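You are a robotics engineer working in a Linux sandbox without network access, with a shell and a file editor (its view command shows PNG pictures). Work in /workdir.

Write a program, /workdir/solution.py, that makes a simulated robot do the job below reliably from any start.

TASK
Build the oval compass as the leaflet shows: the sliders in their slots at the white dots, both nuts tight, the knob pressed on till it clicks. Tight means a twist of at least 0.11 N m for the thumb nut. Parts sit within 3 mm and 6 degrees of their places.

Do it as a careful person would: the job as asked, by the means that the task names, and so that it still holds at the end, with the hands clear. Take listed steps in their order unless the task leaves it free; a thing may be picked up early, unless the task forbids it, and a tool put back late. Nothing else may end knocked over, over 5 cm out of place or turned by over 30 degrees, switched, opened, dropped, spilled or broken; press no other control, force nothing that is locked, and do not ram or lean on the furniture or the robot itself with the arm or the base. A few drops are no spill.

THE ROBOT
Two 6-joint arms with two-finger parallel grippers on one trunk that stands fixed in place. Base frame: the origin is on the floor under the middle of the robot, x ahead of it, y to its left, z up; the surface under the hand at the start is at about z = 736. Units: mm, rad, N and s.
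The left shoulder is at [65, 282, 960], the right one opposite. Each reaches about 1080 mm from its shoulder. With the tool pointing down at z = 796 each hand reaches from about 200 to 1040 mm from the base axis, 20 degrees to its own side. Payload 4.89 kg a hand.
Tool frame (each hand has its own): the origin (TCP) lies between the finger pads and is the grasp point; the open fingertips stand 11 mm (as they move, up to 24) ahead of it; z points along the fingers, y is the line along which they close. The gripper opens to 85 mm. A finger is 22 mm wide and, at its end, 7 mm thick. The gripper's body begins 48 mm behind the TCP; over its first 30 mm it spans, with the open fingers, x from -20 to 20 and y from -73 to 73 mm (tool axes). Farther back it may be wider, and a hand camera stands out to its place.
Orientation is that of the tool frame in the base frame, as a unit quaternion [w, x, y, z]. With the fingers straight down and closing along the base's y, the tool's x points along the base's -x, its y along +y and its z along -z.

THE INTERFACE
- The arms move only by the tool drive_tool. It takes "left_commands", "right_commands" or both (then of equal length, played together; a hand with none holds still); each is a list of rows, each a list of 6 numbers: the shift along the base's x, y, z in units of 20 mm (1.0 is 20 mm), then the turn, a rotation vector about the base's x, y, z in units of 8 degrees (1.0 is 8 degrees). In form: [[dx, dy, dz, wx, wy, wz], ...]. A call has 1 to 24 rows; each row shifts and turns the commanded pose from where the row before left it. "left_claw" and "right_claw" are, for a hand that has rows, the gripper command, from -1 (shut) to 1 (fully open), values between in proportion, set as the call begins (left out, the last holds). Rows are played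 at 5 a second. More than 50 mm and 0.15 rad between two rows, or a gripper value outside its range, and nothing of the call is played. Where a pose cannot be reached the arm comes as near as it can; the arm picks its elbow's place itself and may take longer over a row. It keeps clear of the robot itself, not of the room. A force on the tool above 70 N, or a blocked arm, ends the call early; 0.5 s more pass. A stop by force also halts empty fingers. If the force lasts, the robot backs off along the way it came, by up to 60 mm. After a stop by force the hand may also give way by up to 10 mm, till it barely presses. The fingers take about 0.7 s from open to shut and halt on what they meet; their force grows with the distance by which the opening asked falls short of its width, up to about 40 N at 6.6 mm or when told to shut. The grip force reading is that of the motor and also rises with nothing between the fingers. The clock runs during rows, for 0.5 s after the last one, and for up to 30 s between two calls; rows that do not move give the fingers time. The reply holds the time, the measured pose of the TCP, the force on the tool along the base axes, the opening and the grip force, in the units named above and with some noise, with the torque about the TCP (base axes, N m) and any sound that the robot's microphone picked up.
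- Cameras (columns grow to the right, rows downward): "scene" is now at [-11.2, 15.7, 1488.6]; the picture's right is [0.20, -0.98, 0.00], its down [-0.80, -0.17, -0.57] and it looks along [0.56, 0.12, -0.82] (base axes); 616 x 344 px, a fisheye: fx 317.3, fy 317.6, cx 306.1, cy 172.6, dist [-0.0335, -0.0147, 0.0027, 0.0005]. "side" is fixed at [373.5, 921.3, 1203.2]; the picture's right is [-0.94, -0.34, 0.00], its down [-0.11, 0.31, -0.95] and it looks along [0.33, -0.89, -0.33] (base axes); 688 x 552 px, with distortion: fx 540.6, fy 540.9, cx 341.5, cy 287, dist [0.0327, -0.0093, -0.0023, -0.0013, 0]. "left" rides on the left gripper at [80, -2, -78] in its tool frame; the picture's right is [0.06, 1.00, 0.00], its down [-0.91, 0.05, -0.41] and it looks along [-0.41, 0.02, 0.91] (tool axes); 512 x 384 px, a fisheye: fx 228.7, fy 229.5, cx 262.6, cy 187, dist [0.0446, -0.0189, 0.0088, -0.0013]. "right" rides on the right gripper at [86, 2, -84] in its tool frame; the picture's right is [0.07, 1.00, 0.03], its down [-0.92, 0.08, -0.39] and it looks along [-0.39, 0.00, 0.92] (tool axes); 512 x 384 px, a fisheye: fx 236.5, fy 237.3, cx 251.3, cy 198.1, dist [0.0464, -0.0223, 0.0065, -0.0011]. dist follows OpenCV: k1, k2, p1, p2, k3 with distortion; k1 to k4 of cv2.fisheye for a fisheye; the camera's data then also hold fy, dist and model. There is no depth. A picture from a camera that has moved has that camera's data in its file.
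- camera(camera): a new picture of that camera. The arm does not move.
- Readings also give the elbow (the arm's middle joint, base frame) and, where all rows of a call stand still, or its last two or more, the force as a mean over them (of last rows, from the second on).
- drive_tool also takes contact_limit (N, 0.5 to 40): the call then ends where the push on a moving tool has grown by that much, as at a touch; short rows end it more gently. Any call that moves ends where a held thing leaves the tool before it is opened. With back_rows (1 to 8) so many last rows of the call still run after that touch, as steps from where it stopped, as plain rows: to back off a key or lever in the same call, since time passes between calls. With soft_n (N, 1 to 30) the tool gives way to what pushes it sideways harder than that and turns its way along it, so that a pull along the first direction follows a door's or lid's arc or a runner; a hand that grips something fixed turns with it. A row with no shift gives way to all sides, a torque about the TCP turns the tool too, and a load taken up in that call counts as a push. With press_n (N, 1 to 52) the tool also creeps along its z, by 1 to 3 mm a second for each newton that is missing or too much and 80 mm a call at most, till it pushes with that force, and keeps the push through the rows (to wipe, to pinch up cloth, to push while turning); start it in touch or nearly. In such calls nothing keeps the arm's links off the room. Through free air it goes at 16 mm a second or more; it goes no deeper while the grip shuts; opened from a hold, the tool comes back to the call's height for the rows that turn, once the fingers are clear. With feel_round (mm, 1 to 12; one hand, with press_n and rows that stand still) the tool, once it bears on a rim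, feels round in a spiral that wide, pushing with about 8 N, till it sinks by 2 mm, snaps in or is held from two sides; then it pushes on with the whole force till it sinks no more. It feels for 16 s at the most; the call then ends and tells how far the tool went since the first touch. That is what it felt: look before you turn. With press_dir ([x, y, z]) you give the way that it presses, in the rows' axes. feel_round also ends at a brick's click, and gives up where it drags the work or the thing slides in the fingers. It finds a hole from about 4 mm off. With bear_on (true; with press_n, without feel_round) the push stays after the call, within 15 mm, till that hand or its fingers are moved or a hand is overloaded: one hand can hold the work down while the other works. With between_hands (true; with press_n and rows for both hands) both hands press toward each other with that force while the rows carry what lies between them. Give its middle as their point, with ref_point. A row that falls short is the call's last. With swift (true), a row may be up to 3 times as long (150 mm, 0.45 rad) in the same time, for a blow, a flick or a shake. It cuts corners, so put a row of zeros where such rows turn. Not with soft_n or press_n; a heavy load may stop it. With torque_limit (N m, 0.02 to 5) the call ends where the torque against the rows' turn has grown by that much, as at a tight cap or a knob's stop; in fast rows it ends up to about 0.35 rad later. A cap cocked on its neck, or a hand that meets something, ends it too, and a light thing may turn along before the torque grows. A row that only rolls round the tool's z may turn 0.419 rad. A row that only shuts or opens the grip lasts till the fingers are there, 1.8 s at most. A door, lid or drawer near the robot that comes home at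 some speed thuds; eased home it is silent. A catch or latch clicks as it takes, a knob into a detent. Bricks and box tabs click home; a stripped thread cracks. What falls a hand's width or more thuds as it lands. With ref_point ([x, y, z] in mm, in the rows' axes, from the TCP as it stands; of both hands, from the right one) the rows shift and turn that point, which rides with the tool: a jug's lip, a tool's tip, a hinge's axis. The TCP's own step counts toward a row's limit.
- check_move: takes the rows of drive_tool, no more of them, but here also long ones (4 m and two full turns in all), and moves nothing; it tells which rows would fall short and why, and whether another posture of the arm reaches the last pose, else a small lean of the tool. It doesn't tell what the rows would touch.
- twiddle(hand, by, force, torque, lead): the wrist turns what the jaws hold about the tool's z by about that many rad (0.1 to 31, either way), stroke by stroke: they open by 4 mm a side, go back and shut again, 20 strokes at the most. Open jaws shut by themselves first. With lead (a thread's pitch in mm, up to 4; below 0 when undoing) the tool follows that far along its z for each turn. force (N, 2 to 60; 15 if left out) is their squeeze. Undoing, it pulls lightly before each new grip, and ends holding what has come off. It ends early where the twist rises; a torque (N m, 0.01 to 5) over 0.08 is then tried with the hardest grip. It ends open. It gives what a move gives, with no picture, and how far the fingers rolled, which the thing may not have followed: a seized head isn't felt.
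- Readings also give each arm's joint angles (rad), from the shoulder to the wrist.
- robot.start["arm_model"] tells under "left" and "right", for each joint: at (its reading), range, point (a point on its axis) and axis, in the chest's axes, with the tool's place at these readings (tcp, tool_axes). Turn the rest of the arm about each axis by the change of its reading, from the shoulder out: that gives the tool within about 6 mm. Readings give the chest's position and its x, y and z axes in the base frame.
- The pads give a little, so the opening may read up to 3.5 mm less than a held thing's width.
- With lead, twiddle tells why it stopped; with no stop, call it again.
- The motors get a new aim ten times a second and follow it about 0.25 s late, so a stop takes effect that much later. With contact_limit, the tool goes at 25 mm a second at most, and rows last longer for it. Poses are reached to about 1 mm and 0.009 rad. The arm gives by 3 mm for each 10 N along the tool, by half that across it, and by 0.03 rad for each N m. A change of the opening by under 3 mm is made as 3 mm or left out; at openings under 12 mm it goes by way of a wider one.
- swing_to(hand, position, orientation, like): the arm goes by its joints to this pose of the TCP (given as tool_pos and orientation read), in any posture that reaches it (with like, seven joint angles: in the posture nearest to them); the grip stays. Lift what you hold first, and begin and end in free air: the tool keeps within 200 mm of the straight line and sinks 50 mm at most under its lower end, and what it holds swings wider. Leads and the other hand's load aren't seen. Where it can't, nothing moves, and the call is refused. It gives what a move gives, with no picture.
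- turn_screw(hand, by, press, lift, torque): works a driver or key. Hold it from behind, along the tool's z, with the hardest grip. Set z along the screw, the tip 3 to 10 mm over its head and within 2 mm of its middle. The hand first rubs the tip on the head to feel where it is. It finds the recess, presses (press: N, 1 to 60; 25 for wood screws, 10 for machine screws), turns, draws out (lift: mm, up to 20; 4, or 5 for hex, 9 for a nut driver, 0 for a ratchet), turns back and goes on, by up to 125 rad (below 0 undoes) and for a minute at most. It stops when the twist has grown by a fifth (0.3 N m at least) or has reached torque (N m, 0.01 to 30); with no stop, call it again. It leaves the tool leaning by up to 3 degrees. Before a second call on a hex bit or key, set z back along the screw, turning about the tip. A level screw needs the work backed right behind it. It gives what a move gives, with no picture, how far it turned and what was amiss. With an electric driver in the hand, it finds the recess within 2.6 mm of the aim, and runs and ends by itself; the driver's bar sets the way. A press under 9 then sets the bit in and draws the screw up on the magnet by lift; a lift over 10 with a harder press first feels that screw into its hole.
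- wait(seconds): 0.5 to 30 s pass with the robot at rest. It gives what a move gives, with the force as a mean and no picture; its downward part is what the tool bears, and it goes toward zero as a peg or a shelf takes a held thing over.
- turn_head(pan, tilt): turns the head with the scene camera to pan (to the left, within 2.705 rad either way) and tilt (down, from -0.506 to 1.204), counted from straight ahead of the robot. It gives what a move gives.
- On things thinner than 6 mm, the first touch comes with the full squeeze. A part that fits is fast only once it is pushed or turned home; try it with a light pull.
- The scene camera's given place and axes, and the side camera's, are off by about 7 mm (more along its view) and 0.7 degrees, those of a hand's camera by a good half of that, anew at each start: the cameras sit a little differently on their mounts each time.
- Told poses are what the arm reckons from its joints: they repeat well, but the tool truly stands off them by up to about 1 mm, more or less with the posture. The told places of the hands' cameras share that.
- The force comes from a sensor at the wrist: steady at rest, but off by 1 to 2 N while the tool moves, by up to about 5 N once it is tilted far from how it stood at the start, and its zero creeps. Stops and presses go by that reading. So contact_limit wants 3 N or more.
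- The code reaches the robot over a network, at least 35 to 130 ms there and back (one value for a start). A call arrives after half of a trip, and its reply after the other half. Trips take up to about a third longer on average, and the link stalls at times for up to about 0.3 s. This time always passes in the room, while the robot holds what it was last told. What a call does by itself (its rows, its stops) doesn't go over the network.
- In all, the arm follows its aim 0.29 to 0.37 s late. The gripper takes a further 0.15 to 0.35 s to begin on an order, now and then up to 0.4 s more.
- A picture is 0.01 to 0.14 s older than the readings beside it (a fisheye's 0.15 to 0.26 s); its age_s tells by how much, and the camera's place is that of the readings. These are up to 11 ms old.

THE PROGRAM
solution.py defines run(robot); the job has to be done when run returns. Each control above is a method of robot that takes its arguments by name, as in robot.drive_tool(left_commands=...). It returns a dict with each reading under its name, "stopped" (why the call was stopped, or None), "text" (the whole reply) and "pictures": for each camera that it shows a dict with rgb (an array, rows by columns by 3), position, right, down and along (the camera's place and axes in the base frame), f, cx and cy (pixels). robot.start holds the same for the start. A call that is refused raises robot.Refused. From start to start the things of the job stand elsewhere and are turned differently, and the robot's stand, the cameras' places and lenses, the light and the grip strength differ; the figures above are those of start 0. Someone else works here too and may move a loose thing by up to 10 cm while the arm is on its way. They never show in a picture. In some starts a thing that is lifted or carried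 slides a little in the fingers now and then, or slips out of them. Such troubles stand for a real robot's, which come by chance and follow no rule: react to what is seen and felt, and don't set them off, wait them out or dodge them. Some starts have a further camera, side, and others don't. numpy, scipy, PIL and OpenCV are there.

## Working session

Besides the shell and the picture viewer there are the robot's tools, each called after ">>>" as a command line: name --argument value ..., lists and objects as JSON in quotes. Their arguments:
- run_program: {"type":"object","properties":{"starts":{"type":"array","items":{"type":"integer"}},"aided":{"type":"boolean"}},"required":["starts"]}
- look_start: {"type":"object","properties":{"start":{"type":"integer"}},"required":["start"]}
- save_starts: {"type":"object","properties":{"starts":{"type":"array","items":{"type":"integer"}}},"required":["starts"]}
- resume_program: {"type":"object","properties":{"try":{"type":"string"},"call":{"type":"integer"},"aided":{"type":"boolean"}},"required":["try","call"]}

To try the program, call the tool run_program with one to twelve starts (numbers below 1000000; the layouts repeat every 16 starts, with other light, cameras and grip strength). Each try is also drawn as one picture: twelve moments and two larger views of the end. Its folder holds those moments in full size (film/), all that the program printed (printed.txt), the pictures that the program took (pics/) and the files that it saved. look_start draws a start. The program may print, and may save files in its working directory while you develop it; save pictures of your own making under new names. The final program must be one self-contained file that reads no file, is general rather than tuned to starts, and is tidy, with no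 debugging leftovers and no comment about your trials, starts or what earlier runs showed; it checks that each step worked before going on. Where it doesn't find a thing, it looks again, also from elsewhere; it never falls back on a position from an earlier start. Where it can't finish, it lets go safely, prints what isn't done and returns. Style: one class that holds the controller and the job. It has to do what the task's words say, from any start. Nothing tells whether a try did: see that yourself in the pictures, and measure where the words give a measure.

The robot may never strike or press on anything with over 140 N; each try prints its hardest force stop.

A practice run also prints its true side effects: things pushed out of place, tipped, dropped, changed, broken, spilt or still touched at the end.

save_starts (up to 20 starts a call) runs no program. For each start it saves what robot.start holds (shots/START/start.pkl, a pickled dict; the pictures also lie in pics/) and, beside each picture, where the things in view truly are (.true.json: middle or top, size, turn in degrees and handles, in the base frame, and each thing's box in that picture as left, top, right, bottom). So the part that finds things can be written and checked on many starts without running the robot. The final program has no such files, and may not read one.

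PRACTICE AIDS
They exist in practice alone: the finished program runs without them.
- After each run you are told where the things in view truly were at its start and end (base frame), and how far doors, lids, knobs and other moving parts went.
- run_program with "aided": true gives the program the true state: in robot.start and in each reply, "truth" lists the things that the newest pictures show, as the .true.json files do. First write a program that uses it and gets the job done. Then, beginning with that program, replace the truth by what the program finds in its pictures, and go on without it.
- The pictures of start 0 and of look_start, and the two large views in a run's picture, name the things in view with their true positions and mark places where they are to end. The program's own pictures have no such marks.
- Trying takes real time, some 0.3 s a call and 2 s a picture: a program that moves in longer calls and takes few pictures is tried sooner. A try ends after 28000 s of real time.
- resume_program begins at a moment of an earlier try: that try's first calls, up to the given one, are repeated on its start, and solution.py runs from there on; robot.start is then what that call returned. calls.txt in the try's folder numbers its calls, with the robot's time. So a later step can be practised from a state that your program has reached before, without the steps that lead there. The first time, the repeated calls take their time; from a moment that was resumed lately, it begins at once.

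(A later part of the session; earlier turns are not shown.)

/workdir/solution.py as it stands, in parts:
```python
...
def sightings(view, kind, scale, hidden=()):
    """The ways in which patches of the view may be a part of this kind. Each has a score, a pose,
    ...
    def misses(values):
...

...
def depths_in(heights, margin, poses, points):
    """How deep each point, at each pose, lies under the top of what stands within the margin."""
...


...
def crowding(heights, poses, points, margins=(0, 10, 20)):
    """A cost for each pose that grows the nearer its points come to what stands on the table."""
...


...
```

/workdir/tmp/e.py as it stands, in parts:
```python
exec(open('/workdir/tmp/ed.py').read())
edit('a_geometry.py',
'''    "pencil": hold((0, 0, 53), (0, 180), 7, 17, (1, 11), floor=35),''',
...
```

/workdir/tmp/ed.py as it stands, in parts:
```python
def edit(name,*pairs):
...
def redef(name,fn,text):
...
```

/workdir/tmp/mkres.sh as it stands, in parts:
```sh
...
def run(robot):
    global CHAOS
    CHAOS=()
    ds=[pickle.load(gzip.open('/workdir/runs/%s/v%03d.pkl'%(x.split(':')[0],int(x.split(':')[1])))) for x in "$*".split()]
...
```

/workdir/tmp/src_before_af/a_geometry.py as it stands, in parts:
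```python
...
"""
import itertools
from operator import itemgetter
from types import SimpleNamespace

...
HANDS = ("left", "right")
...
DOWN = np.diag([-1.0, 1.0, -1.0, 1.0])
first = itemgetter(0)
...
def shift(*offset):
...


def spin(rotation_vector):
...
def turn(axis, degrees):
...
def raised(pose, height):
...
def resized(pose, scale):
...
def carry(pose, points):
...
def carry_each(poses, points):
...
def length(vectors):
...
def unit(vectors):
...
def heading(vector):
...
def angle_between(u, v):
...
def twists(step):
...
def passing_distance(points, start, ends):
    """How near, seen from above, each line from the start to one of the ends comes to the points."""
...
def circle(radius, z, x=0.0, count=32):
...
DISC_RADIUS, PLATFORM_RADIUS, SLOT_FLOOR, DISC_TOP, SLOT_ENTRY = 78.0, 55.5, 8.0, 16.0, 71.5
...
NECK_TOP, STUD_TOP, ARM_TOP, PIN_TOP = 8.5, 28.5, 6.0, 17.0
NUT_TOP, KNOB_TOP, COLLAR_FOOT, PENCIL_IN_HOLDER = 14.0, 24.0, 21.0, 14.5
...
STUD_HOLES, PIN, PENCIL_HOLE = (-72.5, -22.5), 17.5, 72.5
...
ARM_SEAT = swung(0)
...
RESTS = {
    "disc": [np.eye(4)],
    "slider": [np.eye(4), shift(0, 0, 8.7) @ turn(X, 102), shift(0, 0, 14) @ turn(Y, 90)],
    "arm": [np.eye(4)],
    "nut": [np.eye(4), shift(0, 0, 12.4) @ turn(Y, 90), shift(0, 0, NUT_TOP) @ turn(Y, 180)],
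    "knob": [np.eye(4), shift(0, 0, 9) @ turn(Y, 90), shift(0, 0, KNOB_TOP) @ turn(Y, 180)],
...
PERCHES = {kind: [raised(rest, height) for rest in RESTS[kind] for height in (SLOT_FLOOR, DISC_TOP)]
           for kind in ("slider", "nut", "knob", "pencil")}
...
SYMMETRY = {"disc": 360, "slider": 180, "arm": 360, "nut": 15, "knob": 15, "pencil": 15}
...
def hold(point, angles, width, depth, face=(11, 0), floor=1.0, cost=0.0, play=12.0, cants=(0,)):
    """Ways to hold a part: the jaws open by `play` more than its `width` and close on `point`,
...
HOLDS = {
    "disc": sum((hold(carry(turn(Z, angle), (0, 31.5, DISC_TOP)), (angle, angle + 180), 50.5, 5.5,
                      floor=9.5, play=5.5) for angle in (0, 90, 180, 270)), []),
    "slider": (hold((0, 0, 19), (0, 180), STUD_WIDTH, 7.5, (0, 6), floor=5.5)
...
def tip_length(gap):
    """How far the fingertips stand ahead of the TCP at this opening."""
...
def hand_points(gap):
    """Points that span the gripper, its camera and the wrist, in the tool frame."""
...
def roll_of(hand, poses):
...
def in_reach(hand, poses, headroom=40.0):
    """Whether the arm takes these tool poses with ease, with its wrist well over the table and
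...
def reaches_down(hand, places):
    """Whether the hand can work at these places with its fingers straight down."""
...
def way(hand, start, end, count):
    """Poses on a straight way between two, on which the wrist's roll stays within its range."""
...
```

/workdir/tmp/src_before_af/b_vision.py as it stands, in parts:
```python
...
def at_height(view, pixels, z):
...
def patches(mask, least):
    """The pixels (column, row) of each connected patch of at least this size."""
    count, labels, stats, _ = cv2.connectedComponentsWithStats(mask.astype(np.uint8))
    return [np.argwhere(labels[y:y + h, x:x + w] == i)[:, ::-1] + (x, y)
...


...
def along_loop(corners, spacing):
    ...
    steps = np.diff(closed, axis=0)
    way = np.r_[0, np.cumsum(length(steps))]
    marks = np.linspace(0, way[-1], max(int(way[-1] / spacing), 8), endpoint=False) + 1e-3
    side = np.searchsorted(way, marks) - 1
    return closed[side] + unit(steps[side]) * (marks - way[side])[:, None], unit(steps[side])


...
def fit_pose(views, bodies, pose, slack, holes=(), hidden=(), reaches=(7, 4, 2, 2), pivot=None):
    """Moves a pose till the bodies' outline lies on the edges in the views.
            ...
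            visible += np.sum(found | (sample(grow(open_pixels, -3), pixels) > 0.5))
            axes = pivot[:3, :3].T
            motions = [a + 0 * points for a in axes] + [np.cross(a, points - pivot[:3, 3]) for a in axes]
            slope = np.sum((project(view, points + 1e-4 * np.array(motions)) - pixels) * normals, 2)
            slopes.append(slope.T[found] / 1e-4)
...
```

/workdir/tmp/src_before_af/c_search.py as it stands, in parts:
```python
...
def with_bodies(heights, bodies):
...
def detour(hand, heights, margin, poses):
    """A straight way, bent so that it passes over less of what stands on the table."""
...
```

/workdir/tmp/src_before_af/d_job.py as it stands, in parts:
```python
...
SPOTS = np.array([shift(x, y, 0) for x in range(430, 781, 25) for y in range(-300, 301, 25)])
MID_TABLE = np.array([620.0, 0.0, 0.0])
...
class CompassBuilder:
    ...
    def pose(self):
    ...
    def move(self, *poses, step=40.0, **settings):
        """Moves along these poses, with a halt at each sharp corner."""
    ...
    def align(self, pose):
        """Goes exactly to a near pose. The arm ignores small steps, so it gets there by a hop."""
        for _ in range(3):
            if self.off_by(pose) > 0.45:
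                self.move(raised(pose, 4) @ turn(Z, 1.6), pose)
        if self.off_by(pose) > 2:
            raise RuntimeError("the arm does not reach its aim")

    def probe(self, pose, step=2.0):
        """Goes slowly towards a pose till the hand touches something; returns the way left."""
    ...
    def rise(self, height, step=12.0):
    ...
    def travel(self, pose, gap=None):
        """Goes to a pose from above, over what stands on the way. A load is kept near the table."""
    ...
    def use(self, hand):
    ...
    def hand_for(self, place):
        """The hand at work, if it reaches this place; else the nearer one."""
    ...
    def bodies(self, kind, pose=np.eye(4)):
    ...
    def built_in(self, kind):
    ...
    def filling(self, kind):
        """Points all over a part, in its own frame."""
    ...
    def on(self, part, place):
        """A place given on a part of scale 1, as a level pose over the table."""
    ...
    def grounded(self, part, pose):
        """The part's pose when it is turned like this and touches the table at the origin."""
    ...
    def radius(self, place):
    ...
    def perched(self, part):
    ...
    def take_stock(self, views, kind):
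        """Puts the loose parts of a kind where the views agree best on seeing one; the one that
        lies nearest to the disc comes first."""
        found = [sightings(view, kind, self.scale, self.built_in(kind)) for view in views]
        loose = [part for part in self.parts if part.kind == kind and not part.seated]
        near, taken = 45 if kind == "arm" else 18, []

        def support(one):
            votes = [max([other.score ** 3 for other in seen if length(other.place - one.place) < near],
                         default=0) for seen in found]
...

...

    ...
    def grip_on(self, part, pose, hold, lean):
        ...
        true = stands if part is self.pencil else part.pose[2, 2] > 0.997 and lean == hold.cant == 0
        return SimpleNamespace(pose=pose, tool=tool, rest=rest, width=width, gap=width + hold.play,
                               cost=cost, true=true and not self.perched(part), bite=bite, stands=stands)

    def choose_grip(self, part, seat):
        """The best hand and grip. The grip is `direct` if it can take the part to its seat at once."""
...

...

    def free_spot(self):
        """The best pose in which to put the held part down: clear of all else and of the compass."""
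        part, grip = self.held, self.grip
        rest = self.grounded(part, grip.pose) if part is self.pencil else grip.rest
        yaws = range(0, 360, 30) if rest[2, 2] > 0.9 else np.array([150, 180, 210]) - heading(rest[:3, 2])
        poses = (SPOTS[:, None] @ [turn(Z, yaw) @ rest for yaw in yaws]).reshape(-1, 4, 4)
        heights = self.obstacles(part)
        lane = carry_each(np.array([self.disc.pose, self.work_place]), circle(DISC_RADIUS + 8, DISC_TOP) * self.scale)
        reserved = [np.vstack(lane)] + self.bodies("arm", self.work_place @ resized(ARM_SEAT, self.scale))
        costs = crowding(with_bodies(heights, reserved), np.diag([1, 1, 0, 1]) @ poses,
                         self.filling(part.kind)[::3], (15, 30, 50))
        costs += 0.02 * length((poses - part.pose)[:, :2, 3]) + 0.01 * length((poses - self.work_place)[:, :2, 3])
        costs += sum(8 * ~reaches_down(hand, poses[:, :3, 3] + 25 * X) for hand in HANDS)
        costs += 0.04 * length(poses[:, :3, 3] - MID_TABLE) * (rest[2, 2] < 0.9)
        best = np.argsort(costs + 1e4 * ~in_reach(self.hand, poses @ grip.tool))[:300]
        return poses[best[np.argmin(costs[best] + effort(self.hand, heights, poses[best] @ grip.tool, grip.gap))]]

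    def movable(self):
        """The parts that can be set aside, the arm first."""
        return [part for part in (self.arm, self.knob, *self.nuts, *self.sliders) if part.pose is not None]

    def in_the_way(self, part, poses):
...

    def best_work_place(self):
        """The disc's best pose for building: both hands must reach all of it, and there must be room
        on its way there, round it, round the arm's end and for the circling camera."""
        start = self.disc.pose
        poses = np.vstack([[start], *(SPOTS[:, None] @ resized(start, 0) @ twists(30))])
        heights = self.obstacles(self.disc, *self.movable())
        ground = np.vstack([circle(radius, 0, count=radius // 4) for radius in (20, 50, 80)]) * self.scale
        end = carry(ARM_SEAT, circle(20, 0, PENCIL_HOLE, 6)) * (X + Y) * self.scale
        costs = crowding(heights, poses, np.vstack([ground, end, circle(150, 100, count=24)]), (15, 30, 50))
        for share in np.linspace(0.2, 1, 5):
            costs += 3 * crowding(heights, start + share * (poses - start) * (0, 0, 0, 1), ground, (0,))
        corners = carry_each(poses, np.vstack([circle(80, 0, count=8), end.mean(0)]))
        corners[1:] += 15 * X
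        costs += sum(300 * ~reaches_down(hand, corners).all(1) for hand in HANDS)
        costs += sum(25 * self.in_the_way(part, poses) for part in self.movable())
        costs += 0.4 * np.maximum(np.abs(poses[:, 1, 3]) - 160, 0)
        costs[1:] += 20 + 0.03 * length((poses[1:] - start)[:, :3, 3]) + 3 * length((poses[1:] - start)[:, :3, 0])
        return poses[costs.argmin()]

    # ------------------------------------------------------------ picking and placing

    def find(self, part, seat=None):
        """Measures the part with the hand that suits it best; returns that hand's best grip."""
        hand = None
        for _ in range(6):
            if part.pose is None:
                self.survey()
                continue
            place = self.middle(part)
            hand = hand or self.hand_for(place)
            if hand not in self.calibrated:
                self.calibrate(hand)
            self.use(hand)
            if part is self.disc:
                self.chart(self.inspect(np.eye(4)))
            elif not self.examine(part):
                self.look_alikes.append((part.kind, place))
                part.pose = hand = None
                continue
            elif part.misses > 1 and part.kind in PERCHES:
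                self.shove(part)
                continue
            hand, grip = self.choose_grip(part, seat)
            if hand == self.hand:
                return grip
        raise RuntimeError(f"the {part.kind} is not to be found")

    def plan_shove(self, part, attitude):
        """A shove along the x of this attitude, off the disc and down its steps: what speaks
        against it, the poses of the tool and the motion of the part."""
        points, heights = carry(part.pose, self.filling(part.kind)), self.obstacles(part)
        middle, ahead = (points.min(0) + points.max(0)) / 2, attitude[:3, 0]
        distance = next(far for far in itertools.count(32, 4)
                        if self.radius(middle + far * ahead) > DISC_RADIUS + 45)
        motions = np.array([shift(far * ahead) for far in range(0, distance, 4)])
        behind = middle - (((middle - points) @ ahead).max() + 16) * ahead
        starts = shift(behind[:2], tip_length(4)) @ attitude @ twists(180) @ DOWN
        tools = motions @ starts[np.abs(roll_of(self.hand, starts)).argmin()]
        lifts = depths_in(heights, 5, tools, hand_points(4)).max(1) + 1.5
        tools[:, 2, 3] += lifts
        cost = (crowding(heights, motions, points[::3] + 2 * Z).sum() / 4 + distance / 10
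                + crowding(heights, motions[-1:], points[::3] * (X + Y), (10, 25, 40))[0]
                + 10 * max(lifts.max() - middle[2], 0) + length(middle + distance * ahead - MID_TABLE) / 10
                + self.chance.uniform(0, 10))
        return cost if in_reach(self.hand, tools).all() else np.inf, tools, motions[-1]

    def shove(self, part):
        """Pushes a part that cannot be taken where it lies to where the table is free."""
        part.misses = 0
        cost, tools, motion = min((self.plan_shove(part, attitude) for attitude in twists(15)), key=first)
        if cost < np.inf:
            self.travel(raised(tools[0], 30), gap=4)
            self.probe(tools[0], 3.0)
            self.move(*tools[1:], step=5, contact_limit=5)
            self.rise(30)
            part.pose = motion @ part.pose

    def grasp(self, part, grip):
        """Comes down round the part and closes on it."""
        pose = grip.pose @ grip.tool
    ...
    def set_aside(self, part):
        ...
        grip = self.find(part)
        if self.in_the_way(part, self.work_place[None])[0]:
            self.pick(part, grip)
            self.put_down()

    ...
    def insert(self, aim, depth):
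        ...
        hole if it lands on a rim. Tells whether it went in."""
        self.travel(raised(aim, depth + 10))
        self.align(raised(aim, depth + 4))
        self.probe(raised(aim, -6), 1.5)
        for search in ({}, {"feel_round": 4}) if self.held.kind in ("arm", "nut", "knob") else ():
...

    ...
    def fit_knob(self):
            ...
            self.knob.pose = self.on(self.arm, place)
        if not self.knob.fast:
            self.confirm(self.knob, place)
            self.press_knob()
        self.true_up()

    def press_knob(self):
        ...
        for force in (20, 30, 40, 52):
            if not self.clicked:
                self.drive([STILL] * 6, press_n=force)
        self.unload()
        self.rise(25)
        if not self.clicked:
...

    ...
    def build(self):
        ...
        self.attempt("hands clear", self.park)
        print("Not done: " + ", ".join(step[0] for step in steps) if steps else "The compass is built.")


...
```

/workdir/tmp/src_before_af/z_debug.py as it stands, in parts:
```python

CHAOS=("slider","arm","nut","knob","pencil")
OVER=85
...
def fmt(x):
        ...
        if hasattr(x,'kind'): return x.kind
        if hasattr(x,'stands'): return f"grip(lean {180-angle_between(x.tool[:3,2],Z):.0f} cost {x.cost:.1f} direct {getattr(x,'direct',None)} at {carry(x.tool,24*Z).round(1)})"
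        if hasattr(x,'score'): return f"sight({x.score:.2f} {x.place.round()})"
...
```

```bash
cd /workdir && rm -rf tmp/src_before_af && cp -r src tmp/src_before_af && grep -n "misses" src/d_job.py && awk 'length>105 {print FILENAME": "FNR": "length}' src/[a-d]_*.py
```

```text
27:        self.parts = [SimpleNamespace(kind=kind, pose=None, seated=False, fast=False, misses=0, doubts=0)
360:        part.misses += 2 * lodged
547:            costs += (6 - 8 * part.misses) * (hand != self.hand) + 30 * (hand not in self.calibrated)
548:            for cost, grip in zip(costs + self.chance.uniform(0, 8 * part.misses, len(grips)), grips):
554:            part.misses += 1
633:            elif part.misses > 1 and part.kind in PERCHES:
662:        part.misses = 0
676:        part.misses += 1
685:        part.misses = 0
src/c_search.py: 42: 109
src/c_search.py: 69: 106
src/c_search.py: 90: 108
src/d_job.py: 126: 108
src/d_job.py: 188: 107
src/d_job.py: 351: 107
src/d_job.py: 390: 110
src/d_job.py: 391: 106
src/d_job.py: 392: 106
src/d_job.py: 450: 111
src/d_job.py: 466: 108
src/d_job.py: 478: 106
src/d_job.py: 522: 109
src/d_job.py: 546: 108
src/d_job.py: 564: 107
src/d_job.py: 570: 106
src/d_job.py: 573: 118
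src/d_job.py: 574: 106
src/d_job.py: 577: 114
src/d_job.py: 581: 114
src/d_job.py: 585: 107
src/d_job.py: 591: 106
src/d_job.py: 600: 106
src/d_job.py: 602: 108
src/d_job.py: 610: 114
src/d_job.py: 656: 107
src/d_job.py: 663: 106
src/d_job.py: 756: 106
src/d_job.py: 772: 109
src/d_job.py: 795: 114
src/d_job.py: 812: 108
src/d_job.py: 921: 106
```

```bash
cd /workdir && cat > tmp/e_af.py <<'EOF'
exec(open('/workdir/tmp/ed.py').read())
edit('a_geometry.py', "import itertools\n", "import itertools\nfrom contextlib import suppress\n")
edit('d_job.py',
"fast=False, misses=0, doubts=0)", "fast=False, misses=[], doubts=0)",
"        part.misses += 2 * lodged\n", "        part.misses += [self.hand] * 2 * lodged\n",
"""        return SimpleNamespace(pose=pose, tool=tool, rest=rest, width=width, gap=width + hold.play,
                               cost=cost, true=true and not self.perched(part), bite=bite, stands=stands)
""", """        return SimpleNamespace(pose=pose, tool=tool, rest=rest, width=width, gap=width + hold.play,
                               cost=cost, true=true and not self.perched(part))
""",
"""        part.misses += 1
        self.travel(above, grip.gap)""", """        part.misses.append(self.hand)
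        self.travel(above, grip.gap)""",
"""        part.misses = 0
        grip.tool =""", """        part.misses.clear()
        grip.tool =""",
"""        found = [sightings(view, kind, self.scale, self.built_in(kind)) for view in views]
        loose = [part for part in self.parts if part.kind == kind and not part.seated]
""", """        loose = [part for part in self.parts if part.kind == kind and not part.seated]
        found = [sightings(view, kind, self.scale, self.built_in(kind)) for view in views]
        found.append([SimpleNamespace(score=1.0, pose=part.pose, place=self.middle(part))
                      for part in loose if part.pose is not None and self.perched(part)])
""",
'''        """Puts the loose parts of a kind where the views agree best on seeing one; the one that
        lies nearest to the disc comes first."""''',
'''        """Puts the loose parts of a kind where the views agree best on seeing one, the nearest to
        the disc first. One that is known to lie on the disc counts as seen, as it hardly shows."""''',
"""        self.travel(raised(aim, depth + 10))
        self.align(raised(aim, depth + 4))
""", """        self.travel(raised(aim, depth + 20))
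        if self.probe(raised(aim, depth + 4), 4.0) > 3:
            raise RuntimeError(f"something lies on the {self.held.kind}'s place")
        self.align(raised(aim, depth + 4))
""",
"""        if not self.knob.fast:
            self.confirm(self.knob, place)
            self.press_knob()
""", """        for _ in range(3):
            if not self.knob.fast:
                self.confirm(self.knob, place)
                self.press_knob()
""",
"""        if not self.clicked:
            raise RuntimeError("the knob did not click")
        self.knob.fast = True
""", """        self.knob.fast = self.clicked
""",
"""        print("Not done: " + ", ".join(step[0] for step in steps) if steps else "The compass is built.")
""", """        undone = [step[0] for step in steps] or ["the knob's click"] * (not self.knob.fast)
        print("Not done: " + ", ".join(undone) if undone else "The compass is built.")
""")
redef('d_job.py','choose_grip','''
    def choose_grip(self, part, seat, change_cost):
        """The best hand and grip. The grip is `direct` if it can take the part to its seat at once."""
        grips, heights, choices = self.grips(part), self.obstacles(part), []
        tools = np.array([grip.pose @ grip.tool for grip in grips])
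        seats = np.zeros((0, 4, 4)) if seat is None else seat @ twists(SYMMETRY[part.kind])
        for hand in HANDS if grips else ():
            costs = (effort(hand, heights, tools, grips[0].gap) + change_cost * (hand != self.hand)
                     + 30 * (hand not in self.calibrated) + 8 * part.misses.count(hand)
                     + self.chance.uniform(0, 8 * len(part.misses), len(grips)))
            for cost, grip in zip(costs, grips):
                if cost < np.inf:
                    direct = grip.true and in_reach(hand, seats @ grip.tool).any()
                    choices.append((cost + grip.cost + 50 * (not direct), hand, grip, direct))
        if not choices:
            part.pose = part.pose if part is self.disc or self.perched(part) else None
            part.misses.append(self.hand)
            raise RuntimeError(f"no hand can take the {part.kind} as it lies")
        _, hand, grip, direct = min(choices, key=first)
        grip.direct = direct
        return hand, grip
''')
redef('d_job.py','find','''
    def find(self, part, seat=None):
        """Measures the part with the hand that suits it best; returns that hand's best grip."""
        hand, change_cost = None, 6
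        for _ in range(6):
            if part.pose is None:
                self.survey()
                continue
            place = self.middle(part)
            hand = hand or self.hand_for(place)
            if hand not in self.calibrated:
                self.calibrate(hand)
            self.use(hand)
            if part is self.disc:
                self.chart(self.inspect(np.eye(4)))
            elif not self.examine(part):
                self.look_alikes.append((part.kind, place))
                part.pose = hand = None
                continue
            elif len(part.misses) > 1 and part.kind in PERCHES:
                self.shove(part)
                continue
            hand, grip = self.choose_grip(part, seat, change_cost)
            if hand == self.hand:
                return grip
            change_cost += 30
        raise RuntimeError(f"the {part.kind} is not to be found")
''')
redef('d_job.py','plan_shove','''
    def plan_shove(self, part, attitude):
        """A shove along the x of this attitude, off the disc and down its steps: what speaks
        against it, and the poses of the tool."""
        points, heights = carry(part.pose, self.filling(part.kind)), self.obstacles(part)
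        middle, ahead = (points.min(0) + points.max(0)) / 2, attitude[:3, 0]
        distance = next(far for far in itertools.count(56, 4)
                        if self.radius(middle + far * ahead) > DISC_RADIUS + 45)
        motions = np.array([shift(far * ahead) for far in range(0, distance, 4)])
        behind = middle - (((middle - points) @ ahead).max() + 16) * ahead
        starts = shift(behind[:2], tip_length(4)) @ attitude @ twists(180) @ DOWN
        tools = motions @ starts[np.abs(roll_of(self.hand, starts)).argmin()]
        lifts = depths_in(heights, 5, tools, hand_points(4)).max(1) + 1.5
        tools[:, 2, 3] += lifts
        cost = (crowding(heights, motions, points[::3] + 2 * Z).sum() / 4 + distance / 10
                + crowding(heights, motions[-1:], points[::3] * (X + Y), (10, 25, 40))[0]
                + length(middle + distance * ahead - MID_TABLE) / 10
                + 10 * max(lifts.max() - middle[2], 0) + self.chance.uniform(0, 10))
        return cost if in_reach(self.hand, tools).all() else np.inf, tools
''')
redef('d_job.py','shove','''
    def shove(self, part):
        """Pushes a part that cannot be taken where it lies towards free table, as far as it goes."""
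        part.misses.clear()
        cost, tools = min((self.plan_shove(part, attitude) for attitude in twists(15)), key=first)
        if cost < np.inf:
            self.travel(raised(tools[0], 30), gap=4)
            self.probe(tools[0], 3.0)
            with suppress(RuntimeError):
                self.move(*tools[1:], step=5, contact_limit=10)
            self.rise(30)
            part.pose = shift((self.pose() - tools[0])[:2, 3], 0) @ part.pose
''')
edit('z_debug.py',"hasattr(x,'stands')","hasattr(x,'rest')",'CHAOS=("slider","arm","nut","knob","pencil")','CHAOS=()')
EOF
python tmp/e_af.py && ./mk.sh && python - <<'EOF'
import runpy,numpy as np
g=runpy.run_path('/workdir/solution.py')
print(g['in_reach']('left',np.zeros((0,4,4))@np.eye(4)).any())
EOF
```

```text
1874 solution.py
False
```

```bash
cd /workdir && awk 'length>104 {print FILENAME": "FNR": "$0}' src/[a-d]_*.py
```

```text
src/b_vision.py: 202:             motions = [a + 0 * points for a in axes] + [np.cross(a, points - pivot[:3, 3]) for a in axes]
src/c_search.py: 42:         guesses.append((score - doubt, shift(at_height(view, patch.mean(0) + offset, height) - spot) @ pose))
src/c_search.py: 69:                                       guesses=[other for _, other in guesses]) for score, pose in guesses]
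src/c_search.py: 90:     return np.linalg.solve(sum(across) + pull, sum(a @ e for a, e in zip(across, eyes)) + pull @ places[-1])
src/d_job.py: 27:         self.parts = [SimpleNamespace(kind=kind, pose=None, seated=False, fast=False, misses=[], doubts=0)
src/d_job.py: 126:             poses = detour(self.hand, self.obstacles(self.held), 80 if self.held is self.arm else 25, poses)
src/d_job.py: 188:         return self.scale * (DISC_TOP if radius < PLATFORM_RADIUS else SLOT_FLOOR * (radius < DISC_RADIUS))
src/d_job.py: 294:         for one in sorted((one for seen in found for one in seen if one.score > 0.4), key=support)[::-1]:
src/d_job.py: 353:                 views.append(self.look_at(place, attitude @ spin(slant * X), distance, (-0.05, -slant, 1)))
src/d_job.py: 392:         slack = (1, 1, 8, 0, 1.5 if part.kind in ("nut", "knob") else 6, 15 if part.kind == "slider" else 0.5)
src/d_job.py: 393:         fits = [self.fit([view], part.kind, raised(part.pose, -slid), slack, pivot=pivot, reaches=reaches)
src/d_job.py: 394:                 for slid, reaches in ((0, (4, 2, 2)), (0, (12, 9, 6, 4, 2, 2)), (9, (12, 9, 6, 4, 2, 2)))]
src/d_job.py: 452:         pose, match = fit_pose([view], self.bodies("arm"), guess, (6, 6, 0.3, 0, 2, 6), holes, hidden + covers,
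src/d_job.py: 468:         self.disc.pose = shift(self.disc.pose[:3, 3]) @ turn(Z, heading(np.cross(Z, spokes[0]) + spokes[1]))
src/d_job.py: 480:                 attitude = attitude @ turn(Z, self.chance.uniform(-30, 30) * (tries > 0 or self.retrying))
src/d_job.py: 524:         rest = self.grounded(part, turn(Z, hold.angle) @ inv(canted) if stands else RESTS[part.kind][:2][-1])
src/d_job.py: 536:         cost = (hold.cost + 0.5 * (hold.depth - depth) + 2 * max(5 - bite, 0) + 40 * abs(frames[0][2, 1])
src/d_job.py: 568:         return choices[effort(self.hand, heights, seat @ choices @ self.grip.tool, self.grip.gap).argmin()]
src/d_job.py: 574:         yaws = range(0, 360, 30) if rest[2, 2] > 0.9 else np.array([150, 180, 210]) - heading(rest[:3, 2])
src/d_job.py: 577:         lane = carry_each(np.array([self.disc.pose, self.work_place]), circle(DISC_RADIUS + 8, DISC_TOP) * self.scale)
src/d_job.py: 578:         reserved = [np.vstack(lane)] + self.bodies("arm", self.work_place @ resized(ARM_SEAT, self.scale))
src/d_job.py: 581:         costs += 0.02 * length((poses - part.pose)[:, :2, 3]) + 0.01 * length((poses - self.work_place)[:, :2, 3])
src/d_job.py: 585:         return poses[best[np.argmin(costs[best] + effort(self.hand, heights, poses[best] @ grip.tool, grip.gap))]]
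src/d_job.py: 589:         return [part for part in (self.arm, self.knob, *self.nuts, *self.sliders) if part.pose is not None]
src/d_job.py: 595:         return ((passing_distance(points, self.disc.pose[:3, 3], centres) < DISC_RADIUS * self.scale + 12)
src/d_job.py: 604:         ground = np.vstack([circle(radius, 0, count=radius // 4) for radius in (20, 50, 80)]) * self.scale
src/d_job.py: 606:         costs = crowding(heights, poses, np.vstack([ground, end, circle(150, 100, count=24)]), (15, 30, 50))
src/d_job.py: 614:         costs[1:] += 20 + 0.03 * length((poses[1:] - start)[:, :3, 3]) + 3 * length((poses[1:] - start)[:, :3, 0])
src/d_job.py: 764:         self.grasp(part, SimpleNamespace(pose=start, tool=tool, width=width * self.scale, gap=width + 10))
src/d_job.py: 780:             hindrances = [part for part in self.movable() if self.in_the_way(part, self.work_place[None])[0]]
src/d_job.py: 803:         self.move(*itertools.takewhile(lambda tool: in_reach(self.hand, tool, 0), tools), step=5, contact_limit=8)
src/d_job.py: 820:             if (not any(self.see_slider(self.check(seat @ shift(x, 0, 0)), slider, seat) for x in (-12, 15))
src/d_job.py: 929:             self.install(self.knob, lambda: self.on(self.arm, place), ARM_SEAT @ place, PIN_TOP - ARM_TOP)
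src/d_job.py: 956:             self.install(self.pencil, lambda: self.on(self.arm, place), ARM_SEAT @ shift(40, 0, ARM_TOP),
```

```bash
cd /workdir && cat > tmp/e_long.py <<'EOF'
exec(open('/workdir/tmp/ed.py').read())
edit('b_vision.py',
"""            axes = pivot[:3, :3].T
            motions = [a + 0 * points for a in axes] + [np.cross(a, points - pivot[:3, 3]) for a in axes]
""","""            axes, levers = pivot[:3, :3].T, points - pivot[:3, 3]
            motions = [axis + 0 * levers for axis in axes] + [np.cross(axis, levers) for axis in axes]
""")
edit('c_search.py',
"""        guesses.append((score - doubt, shift(at_height(view, patch.mean(0) + offset, height) - spot) @ pose))
""","""        better_spot = at_height(view, patch.mean(0) + offset, height)
        guesses.append((score - doubt, shift(better_spot - spot) @ pose))
""",
"""                                      guesses=[other for _, other in guesses]) for score, pose in guesses]
""","""                                      guesses=[other for _, other in guesses])
                      for score, pose in guesses]
""",
"""    return np.linalg.solve(sum(across) + pull, sum(a @ e for a, e in zip(across, eyes)) + pull @ places[-1])
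""","""    return np.linalg.solve(sum(across) + pull, sum(map(np.dot, across, eyes)) + pull @ places[-1])
""")
edit('d_job.py',
"""        self.parts = [SimpleNamespace(kind=kind, pose=None, seated=False, fast=False, misses=[], doubts=0)
                      for kind in ("disc", "slider", "slider", "arm", "nut", "nut", "knob", "pencil")]
""","""        self.parts = [
            SimpleNamespace(kind=kind, pose=None, seated=False, fast=False, misses=[], doubts=0)
            for kind in ("disc", "slider", "slider", "arm", "nut", "nut", "knob", "pencil")]
""",
"""            poses = detour(self.hand, self.obstacles(self.held), 80 if self.held is self.arm else 25, poses)
""","""            margin = 80 if self.held is self.arm else 25
            poses = detour(self.hand, self.obstacles(self.held), margin, poses)
""",
"""        return self.scale * (DISC_TOP if radius < PLATFORM_RADIUS else SLOT_FLOOR * (radius < DISC_RADIUS))
""","""        height = DISC_TOP if radius < PLATFORM_RADIUS else SLOT_FLOOR if radius < DISC_RADIUS else 0
        return height * self.scale
""",
"""        for one in sorted((one for seen in found for one in seen if one.score > 0.4), key=support)[::-1]:
""","""        likely = [one for seen in found for one in seen if one.score > 0.4]
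        for one in sorted(likely, key=support)[::-1]:
""",
"""                views.append(self.look_at(place, attitude @ spin(slant * X), distance, (-0.05, -slant, 1)))
""","""                attitude = attitude @ spin(slant * X)
                views.append(self.look_at(place, attitude, distance, (-0.05, -slant, 1)))
""",
"""        slack = (1, 1, 8, 0, 1.5 if part.kind in ("nut", "knob") else 6, 15 if part.kind == "slider" else 0.5)
        fits = [self.fit([view], part.kind, raised(part.pose, -slid), slack, pivot=pivot, reaches=reaches)
                for slid, reaches in ((0, (4, 2, 2)), (0, (12, 9, 6, 4, 2, 2)), (9, (12, 9, 6, 4, 2, 2)))]
""","""        lean, twist = 1.5 if part.kind in ("nut", "knob") else 6, 15 if part.kind == "slider" else 0.5
        near, far = (4, 2, 2), (12, 9, 6, 4, 2, 2)
        fits = [self.fit([view], part.kind, raised(part.pose, -slid), (1, 1, 8, 0, lean, twist),
                         pivot=pivot, reaches=reaches)
                for slid, reaches in ((0, near), (0, far), (9, far))]
""",
"""        pose, match = fit_pose([view], self.bodies("arm"), guess, (6, 6, 0.3, 0, 2, 6), holes, hidden + covers,
                               (9, 6, 4, 3, 2), guess @ shift(STUD_HOLES[1] * self.scale, 0, 0))
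""","""        pivot = guess @ shift(STUD_HOLES[1] * self.scale, 0, 0)
        pose, match = fit_pose([view], self.bodies("arm"), guess, (6, 6, 0.3, 0, 2, 6), holes,
                               hidden + covers, (9, 6, 4, 3, 2), pivot)
""",
"""        self.disc.pose = shift(self.disc.pose[:3, 3]) @ turn(Z, heading(np.cross(Z, spokes[0]) + spokes[1]))
""","""        bearing = heading(np.cross(Z, spokes[0]) + spokes[1])
        self.disc.pose = shift(self.disc.pose[:3, 3]) @ turn(Z, bearing)
""",
"""                attitude = attitude @ turn(Z, self.chance.uniform(-30, 30) * (tries > 0 or self.retrying))
""","""                anew = tries > 0 or self.retrying
                attitude = attitude @ turn(Z, anew * self.chance.uniform(-30, 30))
""",
"""        rest = self.grounded(part, turn(Z, hold.angle) @ inv(canted) if stands else RESTS[part.kind][:2][-1])
""","""        lying = RESTS[part.kind][:2][-1]
        rest = self.grounded(part, turn(Z, hold.angle) @ inv(canted) if stands else lying)
""",
"""        cost = (hold.cost + 0.5 * (hold.depth - depth) + 2 * max(5 - bite, 0) + 40 * abs(frames[0][2, 1])
                + 10 * (lean != 0) + 0.15 * max(abs(lean), angle_between(frames[0][:3, 2], -Z))
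""","""        cost = (hold.cost + 0.5 * (hold.depth - depth) + 2 * max(5 - bite, 0) + 10 * (lean != 0)
                + 40 * abs(frames[0][2, 1]) + 0.15 * max(abs(lean), angle_between(frames[0][:3, 2], -Z))
""",
"""        return choices[effort(self.hand, heights, seat @ choices @ self.grip.tool, self.grip.gap).argmin()]
""","""        costs = effort(self.hand, heights, seat @ choices @ self.grip.tool, self.grip.gap)
        return choices[costs.argmin()]
""",
"""        return [part for part in (self.arm, self.knob, *self.nuts, *self.sliders) if part.pose is not None]
""","""        parts = (self.arm, self.knob, *self.nuts, *self.sliders)
        return [part for part in parts if part.pose is not None]
""",
"""        return ((passing_distance(points, self.disc.pose[:3, 3], centres) < DISC_RADIUS * self.scale + 12)
                | (passing_distance(points, centres, ends) < 28))
""","""        from_rim = passing_distance(points, self.disc.pose[:3, 3], centres) - DISC_RADIUS * self.scale
        return (from_rim < 12) | (passing_distance(points, centres, ends) < 28)
""",
"""        self.grasp(part, SimpleNamespace(pose=start, tool=tool, width=width * self.scale, gap=width + 10))
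""","""        grip = SimpleNamespace(pose=start, tool=tool, width=width * self.scale, gap=width + 10)
        self.grasp(part, grip)
""",
"""            hindrances = [part for part in self.movable() if self.in_the_way(part, self.work_place[None])[0]]
""","""            hindrances = [part for part in self.movable() if self.hinders(part)]
""",
"""        if self.in_the_way(part, self.work_place[None])[0]:
""","""        if self.hinders(part):
""",
"""    def best_work_place(self):
""","""    def hinders(self, part):
        return self.in_the_way(part, self.work_place[None])[0]

    def best_work_place(self):
""",
"""        self.move(*itertools.takewhile(lambda tool: in_reach(self.hand, tool, 0), tools), step=5, contact_limit=8)
""","""        tools = itertools.takewhile(lambda tool: in_reach(self.hand, tool, 0), tools)
        self.move(*tools, step=5, contact_limit=8)
""",
"""            if (not any(self.see_slider(self.check(seat @ shift(x, 0, 0)), slider, seat) for x in (-12, 15))
""","""            views = (self.check(seat @ shift(x, 0, 0)) for x in (-12, 15))
            if (not any(self.see_slider(view, slider, seat) for view in views)
""",
"""            self.install(self.knob, lambda: self.on(self.arm, place), ARM_SEAT @ place, PIN_TOP - ARM_TOP)
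""","""            self.install(self.knob, lambda: self.on(self.arm, place), ARM_SEAT @ place,
                         PIN_TOP - ARM_TOP)
""",
"""            self.install(self.pencil, lambda: self.on(self.arm, place), ARM_SEAT @ shift(40, 0, ARM_TOP),
                         COLLAR_FOOT)
""","""            self.install(self.pencil, lambda: self.on(self.arm, place),
                         ARM_SEAT @ shift(40, 0, ARM_TOP), COLLAR_FOOT)
""")
redef('d_job.py','free_spot','''
    def free_spot(self):
        """The best pose in which to put the held part down: clear of all else and of the compass."""
        part, grip = self.held, self.grip
        rest = self.grounded(part, grip.pose) if part is self.pencil else grip.rest
        lies = rest[2, 2] < 0.9
        yaws = np.array([150, 180, 210]) - heading(rest[:3, 2]) if lies else range(0, 360, 30)
        poses = (SPOTS[:, None] @ [turn(Z, yaw) @ rest for yaw in yaws]).reshape(-1, 4, 4)
        heights, ring = self.obstacles(part), circle(DISC_RADIUS + 8, DISC_TOP) * self.scale
        lane = np.vstack([carry(self.disc.pose, ring), carry(self.work_place, ring)])
        reserved = [lane] + self.bodies("arm", self.work_place @ resized(ARM_SEAT, self.scale))
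        costs = crowding(with_bodies(heights, reserved), np.diag([1, 1, 0, 1]) @ poses,
                         self.filling(part.kind)[::3], (15, 30, 50))
        costs += 0.02 * length((poses - part.pose)[:, :2, 3])
        costs += 0.01 * length((poses - self.work_place)[:, :2, 3])
        costs += sum(8 * ~reaches_down(hand, poses[:, :3, 3] + 25 * X) for hand in HANDS)
        costs += 0.04 * length(poses[:, :3, 3] - MID_TABLE) * lies
        best = np.argsort(costs + 1e4 * ~in_reach(self.hand, poses @ grip.tool))[:300]
        costs = costs[best] + effort(self.hand, heights, poses[best] @ grip.tool, grip.gap)
        return poses[best[costs.argmin()]]
''')
redef('d_job.py','best_work_place','''
    def best_work_place(self):
        """The disc's best pose for building: both hands must reach all of it, and there must be room
        on its way there, round it, round the arm's end and for the circling camera."""
        start = self.disc.pose
        poses = np.vstack([[start], *(SPOTS[:, None] @ resized(start, 0) @ twists(30))])
        heights, changes = self.obstacles(self.disc, *self.movable()), poses - start
        ground = np.vstack([circle(r, 0, count=r // 4) for r in (20, 50, 80)]) * self.scale
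        end = carry(ARM_SEAT, circle(20, 0, PENCIL_HOLE, 6)) * (X + Y) * self.scale
        room = np.vstack([ground, end, circle(150, 100, count=24)])
        costs = crowding(heights, poses, room, (15, 30, 50))
        for share in np.linspace(0.2, 1, 5):
            costs += 3 * crowding(heights, start + share * changes * (0, 0, 0, 1), ground, (0,))
        corners = carry_each(poses, np.vstack([circle(80, 0, count=8), end.mean(0)]))
        corners[1:] += 15 * X
        costs += sum(300 * ~reaches_down(hand, corners).all(1) for hand in HANDS)
        costs += sum(25 * self.in_the_way(part, poses) for part in self.movable())
        costs += 0.4 * np.maximum(np.abs(poses[:, 1, 3]) - 160, 0)
        costs[1:] += 20 + 0.03 * length(changes[1:, :3, 3]) + 3 * length(changes[1:, :3, 0])
        return poses[costs.argmin()]
''')
EOF
python tmp/e_long.py && ./mk.sh && awk 'length>104 {print FILENAME": "FNR": "$0}' src/[a-d]_*.py
cat > tmp/unused.py <<'EOF'
import ast,re,builtins
src=''.join(open(f'/workdir/src/{n}').read() for n in ('a_geometry.py','b_vision.py','c_search.py','d_job.py'))
t=ast.parse(src)
names=set()
for n in t.body:
    if isinstance(n,(ast.FunctionDef,ast.ClassDef)): names.add(n.name)
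    if isinstance(n,ast.Assign):
        for x in ast.walk(n.targets[0]):
            if isinstance(x,ast.Name): names.add(x.id)
    if isinstance(n,(ast.Import,ast.ImportFrom)):
        for a in n.names: names.add((a.asname or a.name))
    if isinstance(n,ast.ClassDef):
        for m in n.body:
            if isinstance(m,ast.FunctionDef) and len(re.findall(r'\.'+m.name+r'\b',src))<1: print('unused method',m.name)
loads={x.id for x in ast.walk(t) if isinstance(x,ast.Name) and isinstance(x.ctx,ast.Load)}
print('unused globals',names-loads)
def fns(n):
    for m in n.body:
        if isinstance(m,ast.FunctionDef): yield m
        elif isinstance(m,ast.ClassDef): yield from fns(m)
for f in fns(t):
    st={x.id for x in ast.walk(f) if isinstance(x,ast.Name) and isinstance(x.ctx,ast.Store)}|{x.arg for x in ast.walk(f) if isinstance(x,ast.arg)}|{x.name for x in ast.walk(f) if isinstance(x,ast.FunctionDef) and x is not f}
    ld={x.id for x in ast.walk(f) if isinstance(x,ast.Name) and isinstance(x.ctx,ast.Load)}
    if st-ld-{'_','self'}: print(f.name,'unused',st-ld-{'_','self'})
    if ld-st-names-set(dir(builtins)): print(f.name,'undefined',ld-st-names-set(dir(builtins)))
    if st&names: print(f.name,'shadows',st&names)
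EOF
python tmp/unused.py
```

```text
1900 solution.py
unused method __init__
unused globals {'run'}
patches unused {'count'}
along_loop shadows {'way'}
grip_on shadows {'hold'}
attempt undefined {'trouble'}
```

```bash
cd /workdir && cat > tmp/e3.py <<'EOF'
exec(open('/workdir/tmp/ed.py').read())
edit('b_vision.py',"    count, labels, stats, _ = cv2","    _, labels, stats, _ = cv2",
"""    way = np.r_[0, np.cumsum(length(steps))]
    marks = np.linspace(0, way[-1], max(int(way[-1] / spacing), 8), endpoint=False) + 1e-3
    side = np.searchsorted(way, marks) - 1
    return closed[side] + unit(steps[side]) * (marks - way[side])[:, None], unit(steps[side])
""","""    gone = np.r_[0, np.cumsum(length(steps))]
    marks = np.linspace(0, gone[-1], max(int(gone[-1] / spacing), 8), endpoint=False) + 1e-3
    side = np.searchsorted(gone, marks) - 1
    return closed[side] + unit(steps[side]) * (marks - gone[side])[:, None], unit(steps[side])
""")
import re
p='/workdir/src/a_geometry.py'; s=open(p).read()
s=re.sub(r'\bhold\(', 'holds(', s)
s=s.replace("""(angle, angle + 180), 50.5, 5.5,
                      floor""","""(angle, angle + 180), 50.5, 5.5,
                       floor""")
open(p,'w').write(s)
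EOF
python tmp/e3.py && ./mk.sh && python tmp/unused.py && grep -n "holds(" src/a_geometry.py
```

```text
1900 solution.py
unused method __init__
unused globals {'run'}
attempt undefined {'trouble'}
192:def holds(point, angles, width, depth, face=(11, 0), floor=1.0, cost=0.0, play=12.0, cants=(0,)):
203:    "disc": sum((holds(carry(turn(Z, angle), (0, 31.5, DISC_TOP)), (angle, angle + 180), 50.5, 5.5,
205:    "slider": (holds((0, 0, 19), (0, 180), STUD_WIDTH, 7.5, (0, 6), floor=5.5)
206:               + holds((0, 0, 21), (90, 270), STUD_WIDTH, 9.5, (0, 4), floor=9, cost=12)
207:               + holds((0, 0, 10.5), (90, 270), 28, 4, (0, 0), cost=12, cants=(22, -22))),
208:    "arm": sum((holds((x, 0, ARM_TOP), (0, 180), 22, 5, cost=abs(x + 10) / 8)
210:    "nut": holds((0, 0, 9), (0, 180), NUT_WIDTH, 4, (3, 4), cants=(0, 22, -22)),
211:    "knob": holds((0, 0, 14), (0, 180), KNOB_WIDTH, 6, (2, 5)),
212:    "pencil": (holds((0, 0, 53), (0, 180), 7, 17, (1, 11), floor=35)
213:               + holds((0, 0, 27), (0, 180), 15.2, 5, (2, 0), floor=35, cost=5)),
```

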